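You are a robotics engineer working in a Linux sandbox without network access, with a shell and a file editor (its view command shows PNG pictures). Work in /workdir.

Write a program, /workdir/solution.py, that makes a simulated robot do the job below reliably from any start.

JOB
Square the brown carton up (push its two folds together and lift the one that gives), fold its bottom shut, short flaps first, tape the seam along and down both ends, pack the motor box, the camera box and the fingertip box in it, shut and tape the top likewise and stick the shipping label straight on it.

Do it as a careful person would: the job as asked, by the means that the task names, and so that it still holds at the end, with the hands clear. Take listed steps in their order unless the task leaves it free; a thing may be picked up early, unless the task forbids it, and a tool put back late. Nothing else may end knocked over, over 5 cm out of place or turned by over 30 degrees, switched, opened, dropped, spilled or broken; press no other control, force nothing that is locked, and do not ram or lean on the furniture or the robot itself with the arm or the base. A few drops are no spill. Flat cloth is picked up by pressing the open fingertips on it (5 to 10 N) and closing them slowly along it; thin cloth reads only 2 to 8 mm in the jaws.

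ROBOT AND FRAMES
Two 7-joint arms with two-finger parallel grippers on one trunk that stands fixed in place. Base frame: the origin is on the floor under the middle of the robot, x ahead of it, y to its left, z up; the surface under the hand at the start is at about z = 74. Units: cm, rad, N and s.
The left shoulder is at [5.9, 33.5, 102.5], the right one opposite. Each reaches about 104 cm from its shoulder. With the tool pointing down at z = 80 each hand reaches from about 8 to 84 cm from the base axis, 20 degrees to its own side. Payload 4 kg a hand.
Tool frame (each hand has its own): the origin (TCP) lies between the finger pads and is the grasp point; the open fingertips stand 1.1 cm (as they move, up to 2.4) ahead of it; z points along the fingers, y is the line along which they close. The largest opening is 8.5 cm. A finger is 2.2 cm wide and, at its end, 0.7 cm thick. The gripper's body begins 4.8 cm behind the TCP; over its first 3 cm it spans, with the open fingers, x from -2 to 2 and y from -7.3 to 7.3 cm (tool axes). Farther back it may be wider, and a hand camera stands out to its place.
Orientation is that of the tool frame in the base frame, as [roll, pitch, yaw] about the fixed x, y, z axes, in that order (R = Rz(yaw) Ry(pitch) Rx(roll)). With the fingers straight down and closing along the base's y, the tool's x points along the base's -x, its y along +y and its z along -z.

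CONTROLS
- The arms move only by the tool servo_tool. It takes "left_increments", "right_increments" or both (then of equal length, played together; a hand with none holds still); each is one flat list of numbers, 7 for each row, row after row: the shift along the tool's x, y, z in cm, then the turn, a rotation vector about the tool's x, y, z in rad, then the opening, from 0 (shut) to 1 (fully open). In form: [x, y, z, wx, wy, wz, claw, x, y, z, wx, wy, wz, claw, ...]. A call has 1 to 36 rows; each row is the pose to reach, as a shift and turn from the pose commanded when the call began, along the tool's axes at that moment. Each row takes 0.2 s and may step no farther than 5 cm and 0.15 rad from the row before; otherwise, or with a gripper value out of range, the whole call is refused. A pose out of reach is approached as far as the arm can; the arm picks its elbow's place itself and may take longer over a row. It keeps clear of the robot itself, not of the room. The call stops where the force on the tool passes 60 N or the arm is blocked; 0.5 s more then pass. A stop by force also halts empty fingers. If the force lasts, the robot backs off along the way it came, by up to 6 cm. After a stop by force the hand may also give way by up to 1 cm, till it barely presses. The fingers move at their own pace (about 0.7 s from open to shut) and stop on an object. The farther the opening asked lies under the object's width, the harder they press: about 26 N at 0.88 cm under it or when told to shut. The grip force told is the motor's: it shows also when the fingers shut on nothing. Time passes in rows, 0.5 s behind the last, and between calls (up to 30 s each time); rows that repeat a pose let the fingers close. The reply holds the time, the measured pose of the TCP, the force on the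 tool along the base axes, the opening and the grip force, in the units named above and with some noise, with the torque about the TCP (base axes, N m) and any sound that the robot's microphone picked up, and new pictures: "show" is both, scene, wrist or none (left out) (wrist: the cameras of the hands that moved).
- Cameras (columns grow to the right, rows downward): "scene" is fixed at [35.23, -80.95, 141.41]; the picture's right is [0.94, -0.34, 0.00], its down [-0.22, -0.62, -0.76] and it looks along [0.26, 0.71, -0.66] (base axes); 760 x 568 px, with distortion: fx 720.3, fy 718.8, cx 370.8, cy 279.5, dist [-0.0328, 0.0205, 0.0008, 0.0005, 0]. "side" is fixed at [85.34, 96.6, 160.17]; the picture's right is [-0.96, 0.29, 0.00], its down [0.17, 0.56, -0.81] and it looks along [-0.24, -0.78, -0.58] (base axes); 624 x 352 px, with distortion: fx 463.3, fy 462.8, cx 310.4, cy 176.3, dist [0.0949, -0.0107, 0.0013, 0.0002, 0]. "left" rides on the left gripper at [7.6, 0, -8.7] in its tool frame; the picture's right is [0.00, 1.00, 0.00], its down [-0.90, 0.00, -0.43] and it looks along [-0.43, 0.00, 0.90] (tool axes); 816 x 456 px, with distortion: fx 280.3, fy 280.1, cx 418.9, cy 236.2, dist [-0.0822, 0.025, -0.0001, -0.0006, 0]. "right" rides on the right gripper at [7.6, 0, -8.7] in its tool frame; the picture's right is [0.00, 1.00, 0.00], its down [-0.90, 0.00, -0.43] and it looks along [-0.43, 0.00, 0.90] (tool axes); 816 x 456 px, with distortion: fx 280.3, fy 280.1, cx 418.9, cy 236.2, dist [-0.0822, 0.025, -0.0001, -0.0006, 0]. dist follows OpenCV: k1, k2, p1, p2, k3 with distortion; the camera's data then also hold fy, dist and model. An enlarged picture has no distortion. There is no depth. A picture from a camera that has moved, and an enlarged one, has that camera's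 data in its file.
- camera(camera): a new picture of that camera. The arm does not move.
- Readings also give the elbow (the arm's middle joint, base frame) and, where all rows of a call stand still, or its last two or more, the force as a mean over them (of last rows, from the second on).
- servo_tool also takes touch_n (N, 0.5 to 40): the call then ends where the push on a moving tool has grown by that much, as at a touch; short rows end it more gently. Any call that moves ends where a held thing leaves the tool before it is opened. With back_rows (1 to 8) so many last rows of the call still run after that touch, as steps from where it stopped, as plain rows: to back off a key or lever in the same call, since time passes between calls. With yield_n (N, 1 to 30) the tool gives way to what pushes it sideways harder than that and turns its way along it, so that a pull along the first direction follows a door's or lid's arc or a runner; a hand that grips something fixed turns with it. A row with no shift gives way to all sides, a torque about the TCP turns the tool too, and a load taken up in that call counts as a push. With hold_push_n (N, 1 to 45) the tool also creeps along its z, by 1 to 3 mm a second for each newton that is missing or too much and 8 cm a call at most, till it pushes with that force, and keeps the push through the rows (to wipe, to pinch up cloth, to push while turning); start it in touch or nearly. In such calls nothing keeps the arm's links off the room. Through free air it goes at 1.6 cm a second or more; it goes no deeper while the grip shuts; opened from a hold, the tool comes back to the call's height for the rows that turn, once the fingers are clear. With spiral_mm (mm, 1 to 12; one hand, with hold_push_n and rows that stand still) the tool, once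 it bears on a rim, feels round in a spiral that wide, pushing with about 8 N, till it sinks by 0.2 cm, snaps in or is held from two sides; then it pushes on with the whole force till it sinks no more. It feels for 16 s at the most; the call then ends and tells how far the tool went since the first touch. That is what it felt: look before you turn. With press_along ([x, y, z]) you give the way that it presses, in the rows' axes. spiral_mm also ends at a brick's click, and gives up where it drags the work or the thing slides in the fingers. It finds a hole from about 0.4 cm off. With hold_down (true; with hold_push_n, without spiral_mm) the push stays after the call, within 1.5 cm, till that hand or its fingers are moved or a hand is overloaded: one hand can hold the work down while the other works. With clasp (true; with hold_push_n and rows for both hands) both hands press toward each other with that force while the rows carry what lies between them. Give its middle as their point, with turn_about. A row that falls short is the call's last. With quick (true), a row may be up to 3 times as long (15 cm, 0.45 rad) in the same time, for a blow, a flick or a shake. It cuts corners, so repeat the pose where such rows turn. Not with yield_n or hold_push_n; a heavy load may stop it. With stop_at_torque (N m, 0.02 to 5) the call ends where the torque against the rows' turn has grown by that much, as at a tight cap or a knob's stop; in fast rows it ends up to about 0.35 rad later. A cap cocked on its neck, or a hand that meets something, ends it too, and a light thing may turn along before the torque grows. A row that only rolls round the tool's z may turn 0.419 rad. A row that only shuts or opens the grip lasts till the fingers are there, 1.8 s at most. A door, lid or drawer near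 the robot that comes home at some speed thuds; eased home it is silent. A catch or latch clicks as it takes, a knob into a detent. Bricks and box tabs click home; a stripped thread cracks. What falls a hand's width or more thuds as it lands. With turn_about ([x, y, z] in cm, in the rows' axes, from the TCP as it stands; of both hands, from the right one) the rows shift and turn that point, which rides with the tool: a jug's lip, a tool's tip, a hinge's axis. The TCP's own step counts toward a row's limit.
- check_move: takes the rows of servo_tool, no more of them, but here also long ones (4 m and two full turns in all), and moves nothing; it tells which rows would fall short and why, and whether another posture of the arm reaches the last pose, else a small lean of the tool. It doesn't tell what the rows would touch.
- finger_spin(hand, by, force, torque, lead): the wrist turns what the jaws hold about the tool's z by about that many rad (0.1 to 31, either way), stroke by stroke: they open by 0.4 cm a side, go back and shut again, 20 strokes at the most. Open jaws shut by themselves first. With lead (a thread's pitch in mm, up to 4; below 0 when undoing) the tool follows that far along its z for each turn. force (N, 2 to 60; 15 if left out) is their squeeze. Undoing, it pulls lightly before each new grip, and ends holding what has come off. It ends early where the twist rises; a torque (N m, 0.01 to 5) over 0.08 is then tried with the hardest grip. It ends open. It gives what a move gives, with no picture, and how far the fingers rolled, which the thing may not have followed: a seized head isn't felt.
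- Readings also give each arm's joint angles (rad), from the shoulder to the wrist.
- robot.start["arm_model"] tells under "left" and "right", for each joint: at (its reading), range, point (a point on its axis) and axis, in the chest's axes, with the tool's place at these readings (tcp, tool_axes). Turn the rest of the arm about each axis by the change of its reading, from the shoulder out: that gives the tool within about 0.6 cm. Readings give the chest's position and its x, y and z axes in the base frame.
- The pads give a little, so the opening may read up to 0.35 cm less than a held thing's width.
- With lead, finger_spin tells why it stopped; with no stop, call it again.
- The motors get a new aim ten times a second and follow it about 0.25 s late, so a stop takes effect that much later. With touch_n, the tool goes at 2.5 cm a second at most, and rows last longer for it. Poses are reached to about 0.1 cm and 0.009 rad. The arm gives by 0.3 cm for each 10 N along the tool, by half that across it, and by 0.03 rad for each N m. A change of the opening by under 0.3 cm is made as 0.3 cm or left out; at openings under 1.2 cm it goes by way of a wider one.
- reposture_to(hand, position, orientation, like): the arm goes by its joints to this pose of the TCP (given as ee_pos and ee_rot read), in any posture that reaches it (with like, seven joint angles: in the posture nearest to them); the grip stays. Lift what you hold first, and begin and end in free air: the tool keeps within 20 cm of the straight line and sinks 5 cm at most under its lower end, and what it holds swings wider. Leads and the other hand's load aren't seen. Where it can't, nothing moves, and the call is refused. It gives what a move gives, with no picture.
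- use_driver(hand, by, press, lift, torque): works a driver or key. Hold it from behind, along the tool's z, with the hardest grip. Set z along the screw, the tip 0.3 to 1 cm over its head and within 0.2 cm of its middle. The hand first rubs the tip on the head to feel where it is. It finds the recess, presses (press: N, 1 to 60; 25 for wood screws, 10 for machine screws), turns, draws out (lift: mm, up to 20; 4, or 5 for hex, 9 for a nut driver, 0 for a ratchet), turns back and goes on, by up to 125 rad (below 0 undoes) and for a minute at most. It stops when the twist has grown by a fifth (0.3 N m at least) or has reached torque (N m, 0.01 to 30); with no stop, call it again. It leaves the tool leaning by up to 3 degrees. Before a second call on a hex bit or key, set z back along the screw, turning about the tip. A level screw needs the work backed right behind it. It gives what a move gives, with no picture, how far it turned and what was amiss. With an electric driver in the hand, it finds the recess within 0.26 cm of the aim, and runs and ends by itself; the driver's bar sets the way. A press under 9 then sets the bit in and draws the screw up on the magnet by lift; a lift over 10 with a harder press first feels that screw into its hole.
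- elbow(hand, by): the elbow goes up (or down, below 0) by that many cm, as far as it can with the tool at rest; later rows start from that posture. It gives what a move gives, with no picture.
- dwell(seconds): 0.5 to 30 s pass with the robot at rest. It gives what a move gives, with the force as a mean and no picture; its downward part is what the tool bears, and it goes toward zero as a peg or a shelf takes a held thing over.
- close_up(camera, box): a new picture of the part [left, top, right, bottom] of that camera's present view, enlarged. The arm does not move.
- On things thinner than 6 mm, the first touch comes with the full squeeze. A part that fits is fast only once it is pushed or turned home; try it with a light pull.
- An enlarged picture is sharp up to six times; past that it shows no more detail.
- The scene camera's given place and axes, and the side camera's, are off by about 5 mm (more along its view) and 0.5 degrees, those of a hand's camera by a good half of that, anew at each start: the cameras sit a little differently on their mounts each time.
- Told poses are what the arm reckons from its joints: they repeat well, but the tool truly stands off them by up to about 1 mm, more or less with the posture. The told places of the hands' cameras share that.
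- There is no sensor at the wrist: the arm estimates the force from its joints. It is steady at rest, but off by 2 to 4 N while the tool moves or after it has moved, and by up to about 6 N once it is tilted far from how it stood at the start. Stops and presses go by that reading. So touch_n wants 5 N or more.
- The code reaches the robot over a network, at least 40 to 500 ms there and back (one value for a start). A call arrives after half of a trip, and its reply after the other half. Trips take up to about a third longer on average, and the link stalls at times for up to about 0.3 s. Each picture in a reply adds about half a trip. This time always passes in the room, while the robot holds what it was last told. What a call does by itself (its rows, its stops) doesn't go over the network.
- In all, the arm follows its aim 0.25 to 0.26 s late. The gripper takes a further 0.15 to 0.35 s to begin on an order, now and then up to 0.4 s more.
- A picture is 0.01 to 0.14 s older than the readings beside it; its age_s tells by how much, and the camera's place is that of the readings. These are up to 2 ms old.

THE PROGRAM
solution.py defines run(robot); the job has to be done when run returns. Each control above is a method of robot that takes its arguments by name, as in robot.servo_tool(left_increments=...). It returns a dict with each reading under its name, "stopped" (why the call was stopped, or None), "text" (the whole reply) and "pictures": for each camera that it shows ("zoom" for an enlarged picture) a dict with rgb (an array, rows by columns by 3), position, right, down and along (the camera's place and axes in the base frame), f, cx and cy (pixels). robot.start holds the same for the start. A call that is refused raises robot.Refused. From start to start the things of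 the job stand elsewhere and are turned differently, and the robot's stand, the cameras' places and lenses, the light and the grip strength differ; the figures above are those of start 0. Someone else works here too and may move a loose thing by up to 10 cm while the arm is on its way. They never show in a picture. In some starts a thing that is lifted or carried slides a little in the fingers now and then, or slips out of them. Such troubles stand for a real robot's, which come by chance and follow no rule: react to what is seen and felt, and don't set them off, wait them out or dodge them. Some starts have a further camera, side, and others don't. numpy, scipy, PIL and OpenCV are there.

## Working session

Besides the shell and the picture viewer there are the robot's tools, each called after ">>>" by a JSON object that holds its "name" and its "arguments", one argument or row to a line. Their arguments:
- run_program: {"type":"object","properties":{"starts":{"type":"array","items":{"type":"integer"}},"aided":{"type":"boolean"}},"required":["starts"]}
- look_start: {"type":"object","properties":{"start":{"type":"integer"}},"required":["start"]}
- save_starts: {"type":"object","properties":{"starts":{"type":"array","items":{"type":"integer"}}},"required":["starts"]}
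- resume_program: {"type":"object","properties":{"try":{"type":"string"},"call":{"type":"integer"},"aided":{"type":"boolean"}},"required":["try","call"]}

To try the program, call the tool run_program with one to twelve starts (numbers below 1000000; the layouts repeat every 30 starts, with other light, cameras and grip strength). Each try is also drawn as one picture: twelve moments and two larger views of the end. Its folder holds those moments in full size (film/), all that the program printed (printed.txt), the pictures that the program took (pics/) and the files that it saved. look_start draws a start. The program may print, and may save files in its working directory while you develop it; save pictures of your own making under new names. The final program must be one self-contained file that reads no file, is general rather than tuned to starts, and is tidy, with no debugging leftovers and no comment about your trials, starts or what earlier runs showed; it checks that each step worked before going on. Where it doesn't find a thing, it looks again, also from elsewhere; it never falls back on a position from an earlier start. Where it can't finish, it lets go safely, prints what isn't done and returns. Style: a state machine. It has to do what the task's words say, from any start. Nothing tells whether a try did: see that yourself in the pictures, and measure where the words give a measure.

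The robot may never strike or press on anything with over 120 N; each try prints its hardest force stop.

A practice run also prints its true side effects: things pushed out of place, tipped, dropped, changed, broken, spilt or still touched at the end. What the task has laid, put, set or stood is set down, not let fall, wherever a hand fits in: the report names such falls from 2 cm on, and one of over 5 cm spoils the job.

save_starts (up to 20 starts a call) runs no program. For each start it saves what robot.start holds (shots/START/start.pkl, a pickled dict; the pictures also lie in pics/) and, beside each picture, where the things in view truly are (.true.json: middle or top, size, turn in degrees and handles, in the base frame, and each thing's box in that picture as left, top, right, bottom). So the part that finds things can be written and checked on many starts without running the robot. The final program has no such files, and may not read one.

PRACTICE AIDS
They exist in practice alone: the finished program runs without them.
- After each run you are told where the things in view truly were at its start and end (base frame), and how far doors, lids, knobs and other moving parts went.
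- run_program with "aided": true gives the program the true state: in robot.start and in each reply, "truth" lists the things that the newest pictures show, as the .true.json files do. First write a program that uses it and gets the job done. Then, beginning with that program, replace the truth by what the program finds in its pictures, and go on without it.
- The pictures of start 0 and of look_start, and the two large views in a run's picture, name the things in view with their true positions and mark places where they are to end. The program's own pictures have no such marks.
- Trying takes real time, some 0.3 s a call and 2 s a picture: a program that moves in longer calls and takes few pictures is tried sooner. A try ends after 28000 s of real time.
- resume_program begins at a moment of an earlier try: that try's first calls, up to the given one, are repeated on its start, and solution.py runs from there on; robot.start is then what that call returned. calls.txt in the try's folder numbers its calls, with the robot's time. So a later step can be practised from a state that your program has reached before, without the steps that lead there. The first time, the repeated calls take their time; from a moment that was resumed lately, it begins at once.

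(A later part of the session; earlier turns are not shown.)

```bash
cd /workdir && ls && wc -l parts/*.py dev/*.py
```

```text
__pycache__
dev
mk.sh
parts
pics
runs
shots
solution.py
src
start0
tmp
   144 parts/a_base.py
   383 parts/b_arm.py
   250 parts/c_vision.py
   189 parts/d_things.py
   241 parts/e_paths.py
   757 parts/f_job.py
    31 dev/elbow.py
   110 dev/harness.py
    17 dev/load.py
   120 dev/mock.py
    21 dev/survey.py
  2263 total
```

```bash
cd /workdir && cat parts/a_base.py parts/b_arm.py
```

```text
"""Erects a flat carton, tapes its bottom, packs three boxes, tapes its top and labels it.

Lengths are in cm, angles in degrees unless they are joint angles, forces in N. The carton's own axes
are u (along the seam, to the robot's left) and v (across the seam, away from the robot).
"""
from collections import Counter, namedtuple
from functools import partial
from itertools import combinations, product

import cv2
import numpy as np
from scipy.optimize import least_squares
from scipy.spatial.transform import Rotation

X, Y, Z = np.eye(3)
HANDS = ("left", "right")
SIDE = {"left": 1, "right": -1}
OTHER = {"left": "right", "right": "left"}
TABLE = 74.0
STROKE = 8.5

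# The carton: half sizes to the creases, and the length of a flap.
HALF_U, HALF_V, HALF_WALL, FLAP, BOARD = 11.2, 9.25, 5.05, 9.2, 0.4
SHORT_HINGE, SHUT_TOP, LONG_HALF, SHORT_HALF, FLAT = 4.6, 5.25, 10.3, 8.6, 3.0
BOXES = {"motor box": (8.0, 4.5, 4.0), "camera box": (6.5, 5.0, 3.5), "fingertip box": (9.0, 4.0, 3.0)}
BOX_COLOUR = {"motor box": "blue", "camera box": "red", "fingertip box": "orange"}
LABEL_LENGTH, LABEL_WIDTH, FEEDER_TOP = 11.4, 9.1, 81.5
# The tape gun's own axes: x from the handle to the roller, y towards the roll, z up as it lies.
GUN_LEVEL = 76.9
ROLL, ROLLER = (3.65, 1.0), np.array([14.15, -5.05, 0.0])


class Trouble(Exception):
    """A step did not work out."""


# ---------------------------------------------------------------------------------------------- geometry

Pose = namedtuple("Pose", "p R opening")
Block = namedtuple("Block", "centre R half")


def sin(degrees):
    return np.sin(np.radians(degrees))


def cos(degrees):
    return np.cos(np.radians(degrees))


def unit(vector):
    return np.asarray(vector, float) / np.linalg.norm(vector)


def rot(axis, degrees):
    return Rotation.from_rotvec(unit(axis) * np.radians(degrees)).as_matrix()


def yawed(degrees):
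    c, s = cos(degrees), sin(degrees)
    return np.array([[c, -s, 0], [s, c, 0], [0, 0, 1.0]])


def wrap(degrees, period=360):
    return (degrees + period / 2) % period - period / 2


def turn_between(first, second):
    return Rotation.from_matrix(second @ first.T).as_rotvec()


def aimed(fingers, camera):
    """The orientation with the fingers along one direction and the camera towards the other."""
    z = unit(fingers)
    x = unit(camera - z * (camera @ z))
    return np.stack([x, np.cross(z, x), z], 1)


def leaning(out, degrees, camera=1):
    """A hand that leans from upright towards `out`, with its camera on that side (1) or opposite (-1)."""
    return aimed(-Z * cos(degrees) - out * sin(degrees), (out * cos(degrees) - Z * sin(degrees)) * camera)


def finger_reach(opening):
    """How far the fingertips stand ahead of the TCP."""
    return np.interp(opening, [0, 0.25, 0.5, 0.75, 1], [2.4, 2.35, 2.15, 1.75, 1.1])


def tips_at(point, R, opening=0.0, short=0.0):
    """The pose that puts the fingertips, or a place `short` behind them, at a point."""
    return Pose(point - R[:, 2] * (finger_reach(opening) - short), R, opening)


def shifted(pose, by):
    return pose._replace(p=pose.p + by)


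def opened(pose, opening):
    return pose._replace(opening=opening)


def steps_between(first, second, cm, rad):
    return max(1, int(np.ceil(max(np.linalg.norm(second.p - first.p) / cm,
                                  np.linalg.norm(turn_between(first.R, second.R)) / rad) - 1e-6)))


def between(first, second, count):
    """`count` even steps that lead from one pose to the next."""
    turn = turn_between(first.R, second.R)
    return [Pose(first.p + (second.p - first.p) * k, Rotation.from_rotvec(turn * k).as_matrix() @ first.R,
                 second.opening) for k in np.arange(1, count + 1) / count]


def densified(path, cm=5.0, rad=0.25):
    return path[:1] + [pose for a, b in zip(path, path[1:]) for pose in between(a, b, steps_between(a, b, cm, rad))]


def block(centre, R, size):
    return Block(np.asarray(centre, float), R, np.asarray(size, float) / 2)


CORNER_SIGNS = np.array(list(product((-1, 1), repeat=3)))


def corners(solid):
    return solid.centre + (CORNER_SIGNS * solid.half) @ solid.R.T


def gap_to_blocks(balls, blocks):
    """The least gap between balls (..., n, 4: centre and radius) and blocks."""
    gap = np.full(balls.shape[:-2], 99.0)
    for solid in blocks:
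        out = np.abs((balls[..., :3] - solid.centre) @ solid.R) - solid.half
        distance = np.linalg.norm(np.maximum(out, 0), axis=-1) + np.minimum(out.max(-1), 0)
        gap = np.minimum(gap, (distance - balls[..., 3]).min(-1))
    return gap


def gap_to_balls(balls, others):
    a, b = balls[..., :3], others[..., :3]
    squares = (a ** 2).sum(-1)[..., :, None] + (b ** 2).sum(-1)[..., None, :] - 2 * a @ np.swapaxes(b, -1, -2)
    return ((np.sqrt(np.maximum(squares, 0)) - others[..., None, :, 3]).min(-1) - balls[..., 3]).min(-1)




# -------------------------------------------------------------------------------------------------- arms

# Balls that cover a hand, in tool axes: x, y when shut, y when open, z when shut, z when open, radius.
FINGER_BALLS = [(x, s * 0.45, s * 4.7, z, z - 1.3, 0.6) for s in (1, -1) for z in (1.85, 0.7, -0.5) for x in (0.55, -0.55)]
HAND_BALLS = np.array(
    FINGER_BALLS
    + [(0, s * shut, s * wide, z, z_wide, r) for s in (1, -1) for shut, wide, z, z_wide, r in (
        (1.3, 5.6, -2.3, -3.0, 1.3), (3.1, 6.1, -4.2, -4.4, 1.4), (4.9, 5.9, -6.2, -6.2, 1.5), (4.6, 5.4, -8.3, -8.3, 1.7),
        (1.6, 1.6, -6.9, -6.9, 2.2))]
    + [(x, y, y, z, z, r) for x, y, z, r in (
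        (0, 0, -11.5, 3.9), (0, 0, -15, 3.9), (0, 0, -19, 3.9), (0, 0, -23, 4.1), (0, 0, -27, 4.6), (0, 0, -31, 5.2),
        (-4.1, 1, -9.2, 1.6), (-4.1, -1, -9.2, 1.6), (-4.1, 1, -10.8, 1.6), (-4.1, -1, -10.8, 1.6),
        (8.05, 0, -9.65, 2.1), (5, 0, -11, 1.5), (5.6, 2.7, -14.9, 2.3), (5.6, 0, -14.9, 2.3), (5.6, -2.7, -14.9, 2.3))])
FINGERS = len(FINGER_BALLS)
WRIST = 31.0
NO_LOAD = np.zeros((0, 4))
SWIVELS = np.arange(-80, 81, 20)

Plan = namedtuple("Plan", "cost index path postures balls")


def hand_balls(p, R, opening, load=NO_LOAD):
    """The balls of hands at poses given as arrays, followed by those of what they hold."""
    x, y_shut, y_open, z_shut, z_open, radius = HAND_BALLS.T
    opening = np.asarray(opening, float)[..., None]
    drawn_in = (finger_reach(0) - finger_reach(opening)) / (finger_reach(0) - finger_reach(1))
    local = np.stack(np.broadcast_arrays(x, y_shut + (y_open - y_shut) * opening, z_shut + (z_open - z_shut) * drawn_in, radius), -1)
    local = np.concatenate([local, np.broadcast_to(load, local.shape[:-2] + load.shape)], -2)
    centres = local[..., :3] @ np.swapaxes(R, -1, -2) + p[..., None, :]
    return np.concatenate([centres, np.broadcast_to(local[..., 3:], centres.shape[:-1] + (1,))], -1)


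def crowding(gap, wanted):
    """The cost of a gap that is smaller than wanted; it grows steeply towards contact."""
    return np.maximum(wanted - gap, 0) * 2.0 / wanted + np.maximum(0.8 - gap, 0) * 8


class Arm:
    """Kinematics of one arm, for many postures at a time."""

    def __init__(self, model, chest, chest_axes):
        self.zero, (self.low, self.high) = np.array(model["at"]), np.array(model["range"]).T
        self.points = np.array(model["point"]) @ chest_axes + chest
        self.axes = np.array([unit(axis) for axis in model["axis"]]) @ chest_axes
        self.tcp = np.array(model["tcp"]) @ chest_axes + chest
        self.tool = Rotation.from_matrix((np.array(model["tool_axes"]) @ chest_axes).T).as_matrix()
        self.cross = [np.cross(np.eye(3), axis) for axis in self.axes]
        self.shoulder = self.points[1]
        _, (self.upright,), (points,), (axes,) = self.forward(np.zeros((1, 7)))
        self.signs, self.lengths = np.sign(axes[:, 1] + axes[:, 2]), np.diff(points[[1, 3, 5], 2])
        self.column = np.array([[*(self.shoulder - Z * drop), 6.5] for drop in (0, 8, 16, 24)])

    def forward(self, q):
        R, shift, points, axes = np.broadcast_to(np.eye(3), (len(q), 3, 3)), 0, [], []
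        for point, axis, K, angle in zip(self.points, self.axes, self.cross, (q - self.zero).T[:, :, None, None]):
            points.append(R @ point + shift)
            axes.append(R @ axis)
            R = R @ (np.eye(3) + np.sin(angle) * K + (1 - np.cos(angle)) * (K @ K))
            shift = points[-1] - R @ point
        return R @ self.tcp + shift, R @ self.tool, np.stack(points, 1), np.stack(axes, 1)

    def solve(self, p, R, q, rounds):
        """Leads postures to poses by least joint motion, away from the limits; also tells which arrive."""
        for done in range(rounds + 1):
            tcp, tool, points, axes = self.forward(q)
            error = np.c_[(p - tcp) / 30, Rotation.from_matrix(R @ tool.transpose(0, 2, 1)).as_rotvec()]
            size = np.linalg.norm(error, axis=1, keepdims=True)
            if done == rounds:
                return q, size[:, 0] < 0.008
            J = np.concatenate([np.cross(axes, tcp[:, None] - points) / 30, axes], 2)
            inverse = J @ np.linalg.inv(J.transpose(0, 2, 1) @ J + 1e-3 * np.eye(6))
            pull = -0.08 * ((2 * q - self.low - self.high) / (self.high - self.low)) ** 5
            wanted = error * np.minimum(1, 0.4 / np.maximum(size, 1e-9)) - np.einsum("nij,ni->nj", J, pull)
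            q = np.clip(q + pull + np.einsum("nij,nj->ni", inverse, wanted), self.low, self.high)

    def guesses(self, p, R):
        """Rough postures (poses, 4 * swivels, 7) for poses, with the elbow swung by each of SWIVELS from straight up."""
        upper, lower = self.lengths
        span = (p - R[:, :, 2] * WRIST - self.shoulder)[:, None]
        length = np.linalg.norm(span, axis=-1, keepdims=True)
        along = span / length
        aside = np.cross(along, Z) / np.maximum(np.linalg.norm(along[..., :2], axis=-1, keepdims=True), 1e-6)
        out = np.cross(aside, along) * cos(SWIVELS)[:, None] + aside * sin(SWIVELS)[:, None]
        rise = np.arccos(np.clip((upper ** 2 + length ** 2 - lower ** 2) / (2 * upper * length), -1, 1))
        bend = np.arccos(np.clip((length ** 2 - upper ** 2 - lower ** 2) / (2 * upper * lower), -1, 1))

        def link(angle):
            x, z = along * np.sin(angle) - out * np.cos(angle), along * np.cos(angle) + out * np.sin(angle)
            return np.stack([x, np.cross(z, x), z], -1)

        def both_ways(M):
            angles = np.stack([np.arctan2(M[..., 1, 2], M[..., 0, 2]), np.arccos(np.clip(M[..., 2, 2], -1, 1)),
                               np.arctan2(M[..., 2, 1], -M[..., 2, 0])], -1)
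            return angles, wrap(angles * [1, -1, 1] + [np.pi, 0, np.pi], 2 * np.pi)

        wrists = both_ways(np.swapaxes(link(rise - bend), -1, -2) @ (R @ self.upright.T)[:, None])
        return np.concatenate([np.concatenate([shoulder, bend + 0 * out[..., :1], wrist], -1)
                               for shoulder in both_ways(link(rise)) for wrist in wrists], 1) * self.signs

    def follow(self, p, R, chosen, present):
        """The different ways to follow the chosen ones of some paths: each way's path number and its postures."""
        q = self.guesses(p[chosen, 0], R[chosen, 0])
        index, q = np.repeat(chosen, q.shape[1]), q.reshape(-1, 7)
        keep = ((q > self.low) & (q < self.high)).all(1) & (np.abs(q[:, 0]) < 1.9) & (q[:, 1] > -0.8)
        index, q = np.r_[index[keep], chosen], np.vstack([q[keep], self.solve(p[chosen, 0], R[chosen, 0], np.tile(present, (len(chosen), 1)), 12)[0]])
        q, arrived = self.solve(p[index, 0], R[index, 0], q, 4)
        index, postures = index[arrived], q[arrived][:, None]
        for step in range(1, p.shape[1]):
            if len(index):
                q, arrived = self.solve(p[index, step], R[index, step], postures[:, -1], 4)
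                index, postures = index[arrived], np.concatenate([postures, q[:, None]], 1)[arrived]
        return index, postures

    def balls(self, q, opening, load=NO_LOAD):
        """The balls of the hand, its load, the forearm and the upper arm."""
        tcp, tool, points, _ = self.forward(q.reshape(-1, 7))
        shares = np.linspace(0.2, 1, 5)[:, None]
        wrist, elbow, shoulder = (points[:, joint, None] for joint in (5, 3, 1))
        links = np.concatenate([wrist + (elbow - wrist) * shares, elbow + (shoulder - elbow) * shares], 1)
        balls = np.concatenate([hand_balls(tcp, tool, np.broadcast_to(opening, q.shape[:-1]).ravel(), load),
                                np.concatenate([links, np.full(links.shape[:2] + (1,), 5.4)], 2)], 1)
        return balls.reshape(q.shape[:-1] + balls.shape[1:])

    def strain(self, q):
        """The cost of postures near a joint limit, with a straight wrist, or with the elbow low."""
        margin = np.minimum(q - self.low, self.high - q).min(-1)
        return (np.maximum(0.35 - margin, 0) * 8 + np.maximum(0.1 - margin, 0) * 40
                + np.maximum(0.3 - np.abs(q[..., 5]), 0) * 4 + np.maximum(q[..., 1] - 1.5, 0) * 3)


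class Rig:
    """Moves the two arms: plans postures for paths, travels between them and plays the paths."""

    def __init__(self, robot):
        self.robot, self.reading, self.sounds = robot, robot.start, []
        chest = np.array(self.reading["chest position"], float), np.array(self.reading["chest axes"], float)
        self.arms = {hand: Arm(robot.start["arm_model"][hand], *chest) for hand in HANDS}
        self.aim = {hand: self.pose(hand) for hand in HANDS}
        self.load = dict.fromkeys(HANDS, NO_LOAD)

    def note(self, reply):
        if "left_ee_pos" in reply:
            self.reading = reply
        self.sounds += [line for line in reply.get("text", "").split("\n") if line.startswith("heard")]
        return reply

    def width(self, hand):
        return self.reading[hand + "_gripper_width"]

    def force(self, hand):
        return np.array(self.reading[hand + "_force"], float)

    def posture(self, hand):
        return np.array(self.reading[hand + "_joint angles"], float)

    def pose(self, hand):
        return Pose(np.array(self.reading[hand + "_ee_pos"], float), Rotation.from_euler("xyz", self.reading[hand + "_ee_rot"]).as_matrix(),
                    float(np.clip(self.width(hand) / STROKE, 0, 1)))

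    def balls(self, hand, load=NO_LOAD):
        return self.arms[hand].balls(self.posture(hand), self.pose(hand).opening, load)

    def resync(self, hand):
        self.aim[hand] = opened(self.pose(hand), self.aim[hand].opening)

    def move(self, paths, cm=4.0, rad=0.14, rest=0, **options):
        """Plays paths of equally many poses, {hand: poses}, together. Returns why it ended early, or None."""
        rows = {hand: [self.aim[hand]] for hand in paths}
        for poses in zip(*paths.values()):
            count = max(steps_between(rows[hand][-1], pose, cm, rad) for hand, pose in zip(paths, poses))
            for hand, pose in zip(paths, poses):
                rows[hand] += between(rows[hand][-1], pose, count)
        rows = {hand: poses[1:] + poses[-1:] * rest for hand, poses in rows.items()}
        for first in range(0, len(next(iter(rows.values()))), 36):
            part = {hand: poses[first:first + 36] for hand, poses in rows.items()}
            increments = {hand + "_increments": self.increments(self.aim[hand], poses) for hand, poses in part.items()}
            stopped = self.note(self.robot.servo_tool(**increments, **options))["stopped"]
            for hand, poses in part.items():
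                self.aim[hand], pose = poses[-1], self.pose(hand)
                give = 0.6 + 0.1 * np.linalg.norm(self.force(hand))
                if not stopped and steps_between(pose, poses[-1], give, 0.06 + give / 15) > 1:
                    stopped = f"the {hand} hand fell short"
            if stopped:
                for hand in HANDS:
                    self.resync(hand)
                return stopped
        return None

    @staticmethod
    def increments(start, poses):
        return [float(value) for pose in poses for value in (
            *(pose.p - start.p) @ start.R, *turn_between(start.R, pose.R) @ start.R, np.clip(pose.opening, 0, 1))]

    def play(self, paths, **options):
        """Like move, for paths that must be played to their end."""
        stopped = self.move(paths, **options)
        if stopped:
            raise Trouble(stopped)

    def release(self, paths, **options):
        """Like play, for hands that let go of something, which is reported as a stop."""
        for _ in range(2):
            stopped = self.move(paths, **options)
            if not stopped or "left the tool" not in stopped:
                break
        if stopped:
            raise Trouble(stopped)

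    def wait(self, seconds):
        self.note(self.robot.dwell(seconds=seconds))

    def grip(self, hand, opening):
        self.move({hand: [opened(self.aim[hand], opening)]}, rest=2)
        return self.width(hand)

    # Planning

    def room(self, hand, balls, blocks):
        """The gap between an arm and the blocks, the table, and the two columns."""
        gap = np.minimum(gap_to_blocks(balls, blocks), (balls[..., FINGERS:, 2] - balls[..., FINGERS:, 3]).min(-1) - TABLE + 0.8)
        gap = np.minimum(gap, gap_to_balls(balls[..., FINGERS:, :], self.arms[OTHER[hand]].column) - 1.5)
        return np.minimum(gap, gap_to_balls(balls[..., FINGERS:-10, :], self.arms[hand].column) - 1.5)

    def rate(self, hand, options, blocks, load=NO_LOAD, beside=None, tried=24):
        """Plans for options (cost, path) with equally many poses: one for each posture that can follow, best first.

        beside holds balls that the other arm takes up meanwhile.
        """
        arm = self.arms[hand]
        dense = [path[:1] + [pose for a, b in zip(path, path[1:]) for pose in between(a, b, 3)] for _, path in options]
        p, R, opening = (np.array([[pose[field] for pose in path] for path in dense], float) for field in range(3))
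        costs = np.array([cost for cost, _ in options], float)
        reach = np.linalg.norm(p - R[..., 2] * WRIST - arm.shoulder, axis=-1)
        rough = (costs + crowding(gap_to_blocks(hand_balls(p, R, opening), blocks).min(1), 3)
                 + np.maximum(reach.max(1) - 70, 0) + np.maximum(27 - reach.min(1), 0))
        index, postures = arm.follow(p, R, np.argsort(rough)[:tried], self.posture(hand))
        if not len(index):
            return []
        balls = arm.balls(postures, opening[index], load)
        gap = self.room(hand, balls, blocks).min(1)
        if beside is not None:
            gap = np.minimum(gap, np.min([gap_to_balls(balls[:, step], beside) for step in range(0, balls.shape[1], 3)], 0) - 0.3)
        total = costs[index] + crowding(gap, 3) + arm.strain(postures).max(1) + 0.06 * np.abs(postures[:, 0] - self.posture(hand)).sum(1)
        return [Plan(total[k], index[k], options[index[k]][1], postures[k], balls[k]) for k in np.argsort(total) if gap[k] > 0]

    def plan(self, hand, options, blocks, **more):
        plans = self.rate(hand, options, blocks, **more)
        if not plans:
            raise Trouble(f"the {hand} arm has no way to do it")
        return plans[0]

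    @staticmethod
    def pair(plans):
        """The best two plans, one for each hand, that keep the arms apart when they are played together."""
        least, best = np.inf, None
        for right in varied(plans["right"]):
            lefts = [left for left in plans["left"][:150] if left.cost + right.cost < least]
            if lefts:
                gaps = gap_to_balls(np.array([left.balls[::-2] for left in lefts]), right.balls[::-2]).min(1)
                costs = [left.cost for left in lefts] + crowding(gaps - 1, 4) + np.where(gaps > 0.3, 0, np.inf)
                if costs.min() + right.cost < least:
                    least, best = costs.min() + right.cost, {"left": lefts[costs.argmin()]._replace(cost=costs.min()), "right": right}
        if best is None:
            raise Trouble("the two arms have no way to do it")
        return best

    def plan_both(self, options, blocks, **more):
        return self.pair({hand: self.rate(hand, options[hand], blocks, self.load[hand], **more) for hand in HANDS})

    # Travelling

    def route(self, hand, goal, blocks):
        """Postures that lead by straight joint motions to a goal posture, well clear of everything; or None."""
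        arm, start, other = self.arms[hand], self.posture(hand), self.balls(OTHER[hand], self.load[OTHER[hand]])

        def gaps(postures):
            balls = arm.balls(postures, self.pose(hand).opening, self.load[hand])
            return np.minimum(self.room(hand, balls, blocks), gap_to_balls(balls[..., FINGERS::2, :], other[FINGERS::2]) - 1.5)

        least = min(2.0, gaps(np.array([start, goal])).min() - 0.3)
        shares = np.linspace(0, 1, 12)[:, None]
        random = np.random.default_rng(0)
        ends = arm.forward(np.array([start, goal]))
        for spread, count in ((0, 1), (0.1, 40), (0.3, 100), (0.6, 200)):
            vias = start + (goal - start) * np.array([[1 / 3], [2 / 3]]) + np.zeros((count, 1, 1))
            if spread:
                vias = start + (goal - start) * np.sort(random.uniform(-0.1, 1.1, (count, 2, 1)), 1)
                vias += random.normal(size=(count, 1, 7)) * spread + random.normal(size=(count, 2, 7)) * spread / 3
                for k, height in enumerate((6, 12, 20)):
                    vias[k] = arm.solve(ends[0] + Z * height, ends[1], np.array([start, goal]), 8)[0]
            stops = np.concatenate([np.tile(start, (count, 1, 1)), np.clip(vias, arm.low + 0.1, arm.high - 0.1), np.tile(goal, (count, 1, 1))], 1)
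            legs = np.diff(stops, axis=1)
            gap = gaps(stops[:, :3, None] + legs[:, :, None] * shares).reshape(count, -1)
            cost = np.abs(legs).max(2).sum(1) + 2 * np.maximum(4 - gap, 0).mean(1) + 1000 * (gap.min(1) < least)
            if cost.min() < 1000:
                return list(stops[cost.argmin()]) if spread else [start, goal]
        return None

    def swing(self, hand, start, goal, depth=0):
        """One straight joint motion, in pieces where the tool would bow too far for a single call."""
        tcp, tool, _, _ = self.arms[hand].forward(np.linspace(start, goal, 9))
        bow = np.linalg.norm(tcp - np.linspace(tcp[0], tcp[-1], 9), axis=1).max()
        if depth >= 3 or (bow < 16 and tcp[:, 2].min() > min(tcp[0, 2], tcp[-1, 2]) - 3.5):
            try:
                stopped = self.note(self.robot.reposture_to(hand=hand, position=tcp[-1].tolist(), like=goal.tolist(),
                                                            orientation=Rotation.from_matrix(tool[-1]).as_euler("xyz").tolist()))["stopped"]
                self.resync(hand)
                if stopped:
                    raise Trouble(stopped)
                return
            except self.robot.Refused as refusal:
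                if depth >= 3:
                    raise Trouble(str(refusal))
        self.swing(hand, start, (start + goal) / 2, depth + 1)
        self.swing(hand, (start + goal) / 2, goal, depth + 1)

    def travel(self, hand, plan, blocks):
        """Brings a hand to the start of its plan; False if the way is barred."""
        stops = self.route(hand, plan.postures[0], blocks)
        for start, goal in zip(stops or [], (stops or [])[1:]):
            if np.abs(goal - start).max() > 0.02:
                self.swing(hand, start, goal)
        return stops is not None

    def park(self, hand, blocks):
        """Takes an arm out of the other's way, to its own side."""
        options = [(0, [Pose(np.array([x, SIDE[hand] * 46.0, 112]), aimed(-Z, yawed(turn) @ X), self.aim[hand].opening)])
                   for x in (36, 42) for turn in range(0, 360, 90)]
        if not self.travel(hand, self.plan(hand, options, blocks, load=self.load[hand]), blocks):
            raise Trouble(f"the {hand} arm cannot get out of the way")

    def begin(self, plans, blocks, settle=True):
        """Brings the hands to the starts of their plans, {hand: plan}; an arm that is in the way yields."""
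        def hindered(hand):
            needed = plans[hand].balls[:1] if len(plans) > 1 else plans[hand].balls
            return gap_to_balls(needed, self.balls(OTHER[hand], self.load[OTHER[hand]])).min() < 4

        waiting = sorted(plans, key=hindered)
        for hand in waiting:
            yields = hand == waiting[0]
            if yields and hindered(hand) or not self.travel(hand, plans[hand], blocks):
                if yields:
                    self.park(OTHER[hand], blocks)
                if not self.travel(hand, plans[hand], blocks):
                    raise Trouble(f"the {hand} arm finds no way there")
        if settle:
            self.play({hand: plan.path[:1] for hand, plan in plans.items()})


def varied(plans, each=4, most=12):
    """The best plans, with only a few postures for each option."""
    counts, kept = {}, []
    for plan in plans:
        counts[plan.index] = counts.get(plan.index, 0) + 1
        if counts[plan.index] <= each:
            kept.append(plan)
    return kept[:most]


def cost_of(*planners):
    """The summed cost of the plans that some functions make, each as a dict; endless if one finds no way."""
    try:
        return sum(plan.cost for planner in planners for plan in planner().values())
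    except Trouble:
        return np.inf


def best_place(places, rough, cost_at, tries, good):
    """The least cost of some places and its row. They are tried by their rough costs, till one is good enough."""
    rough, spurned, best = np.array(rough), np.zeros(len(places)), (np.inf, None)
    for _ in range(tries):
        row = (rough + spurned).argmin()
        if rough[row] + good / 2 > best[0]:
            break
        cost = cost_at(places[row])
        best = min(best, (rough[row] + cost, row), key=lambda pair: pair[0])
        if cost < good:
            break
        spurned += 2 * np.exp(-(((places - places[row]) / [4, 5, 8, 3][:places.shape[1]]) ** 2).sum(1))
        spurned[row] = np.inf
    return best
```

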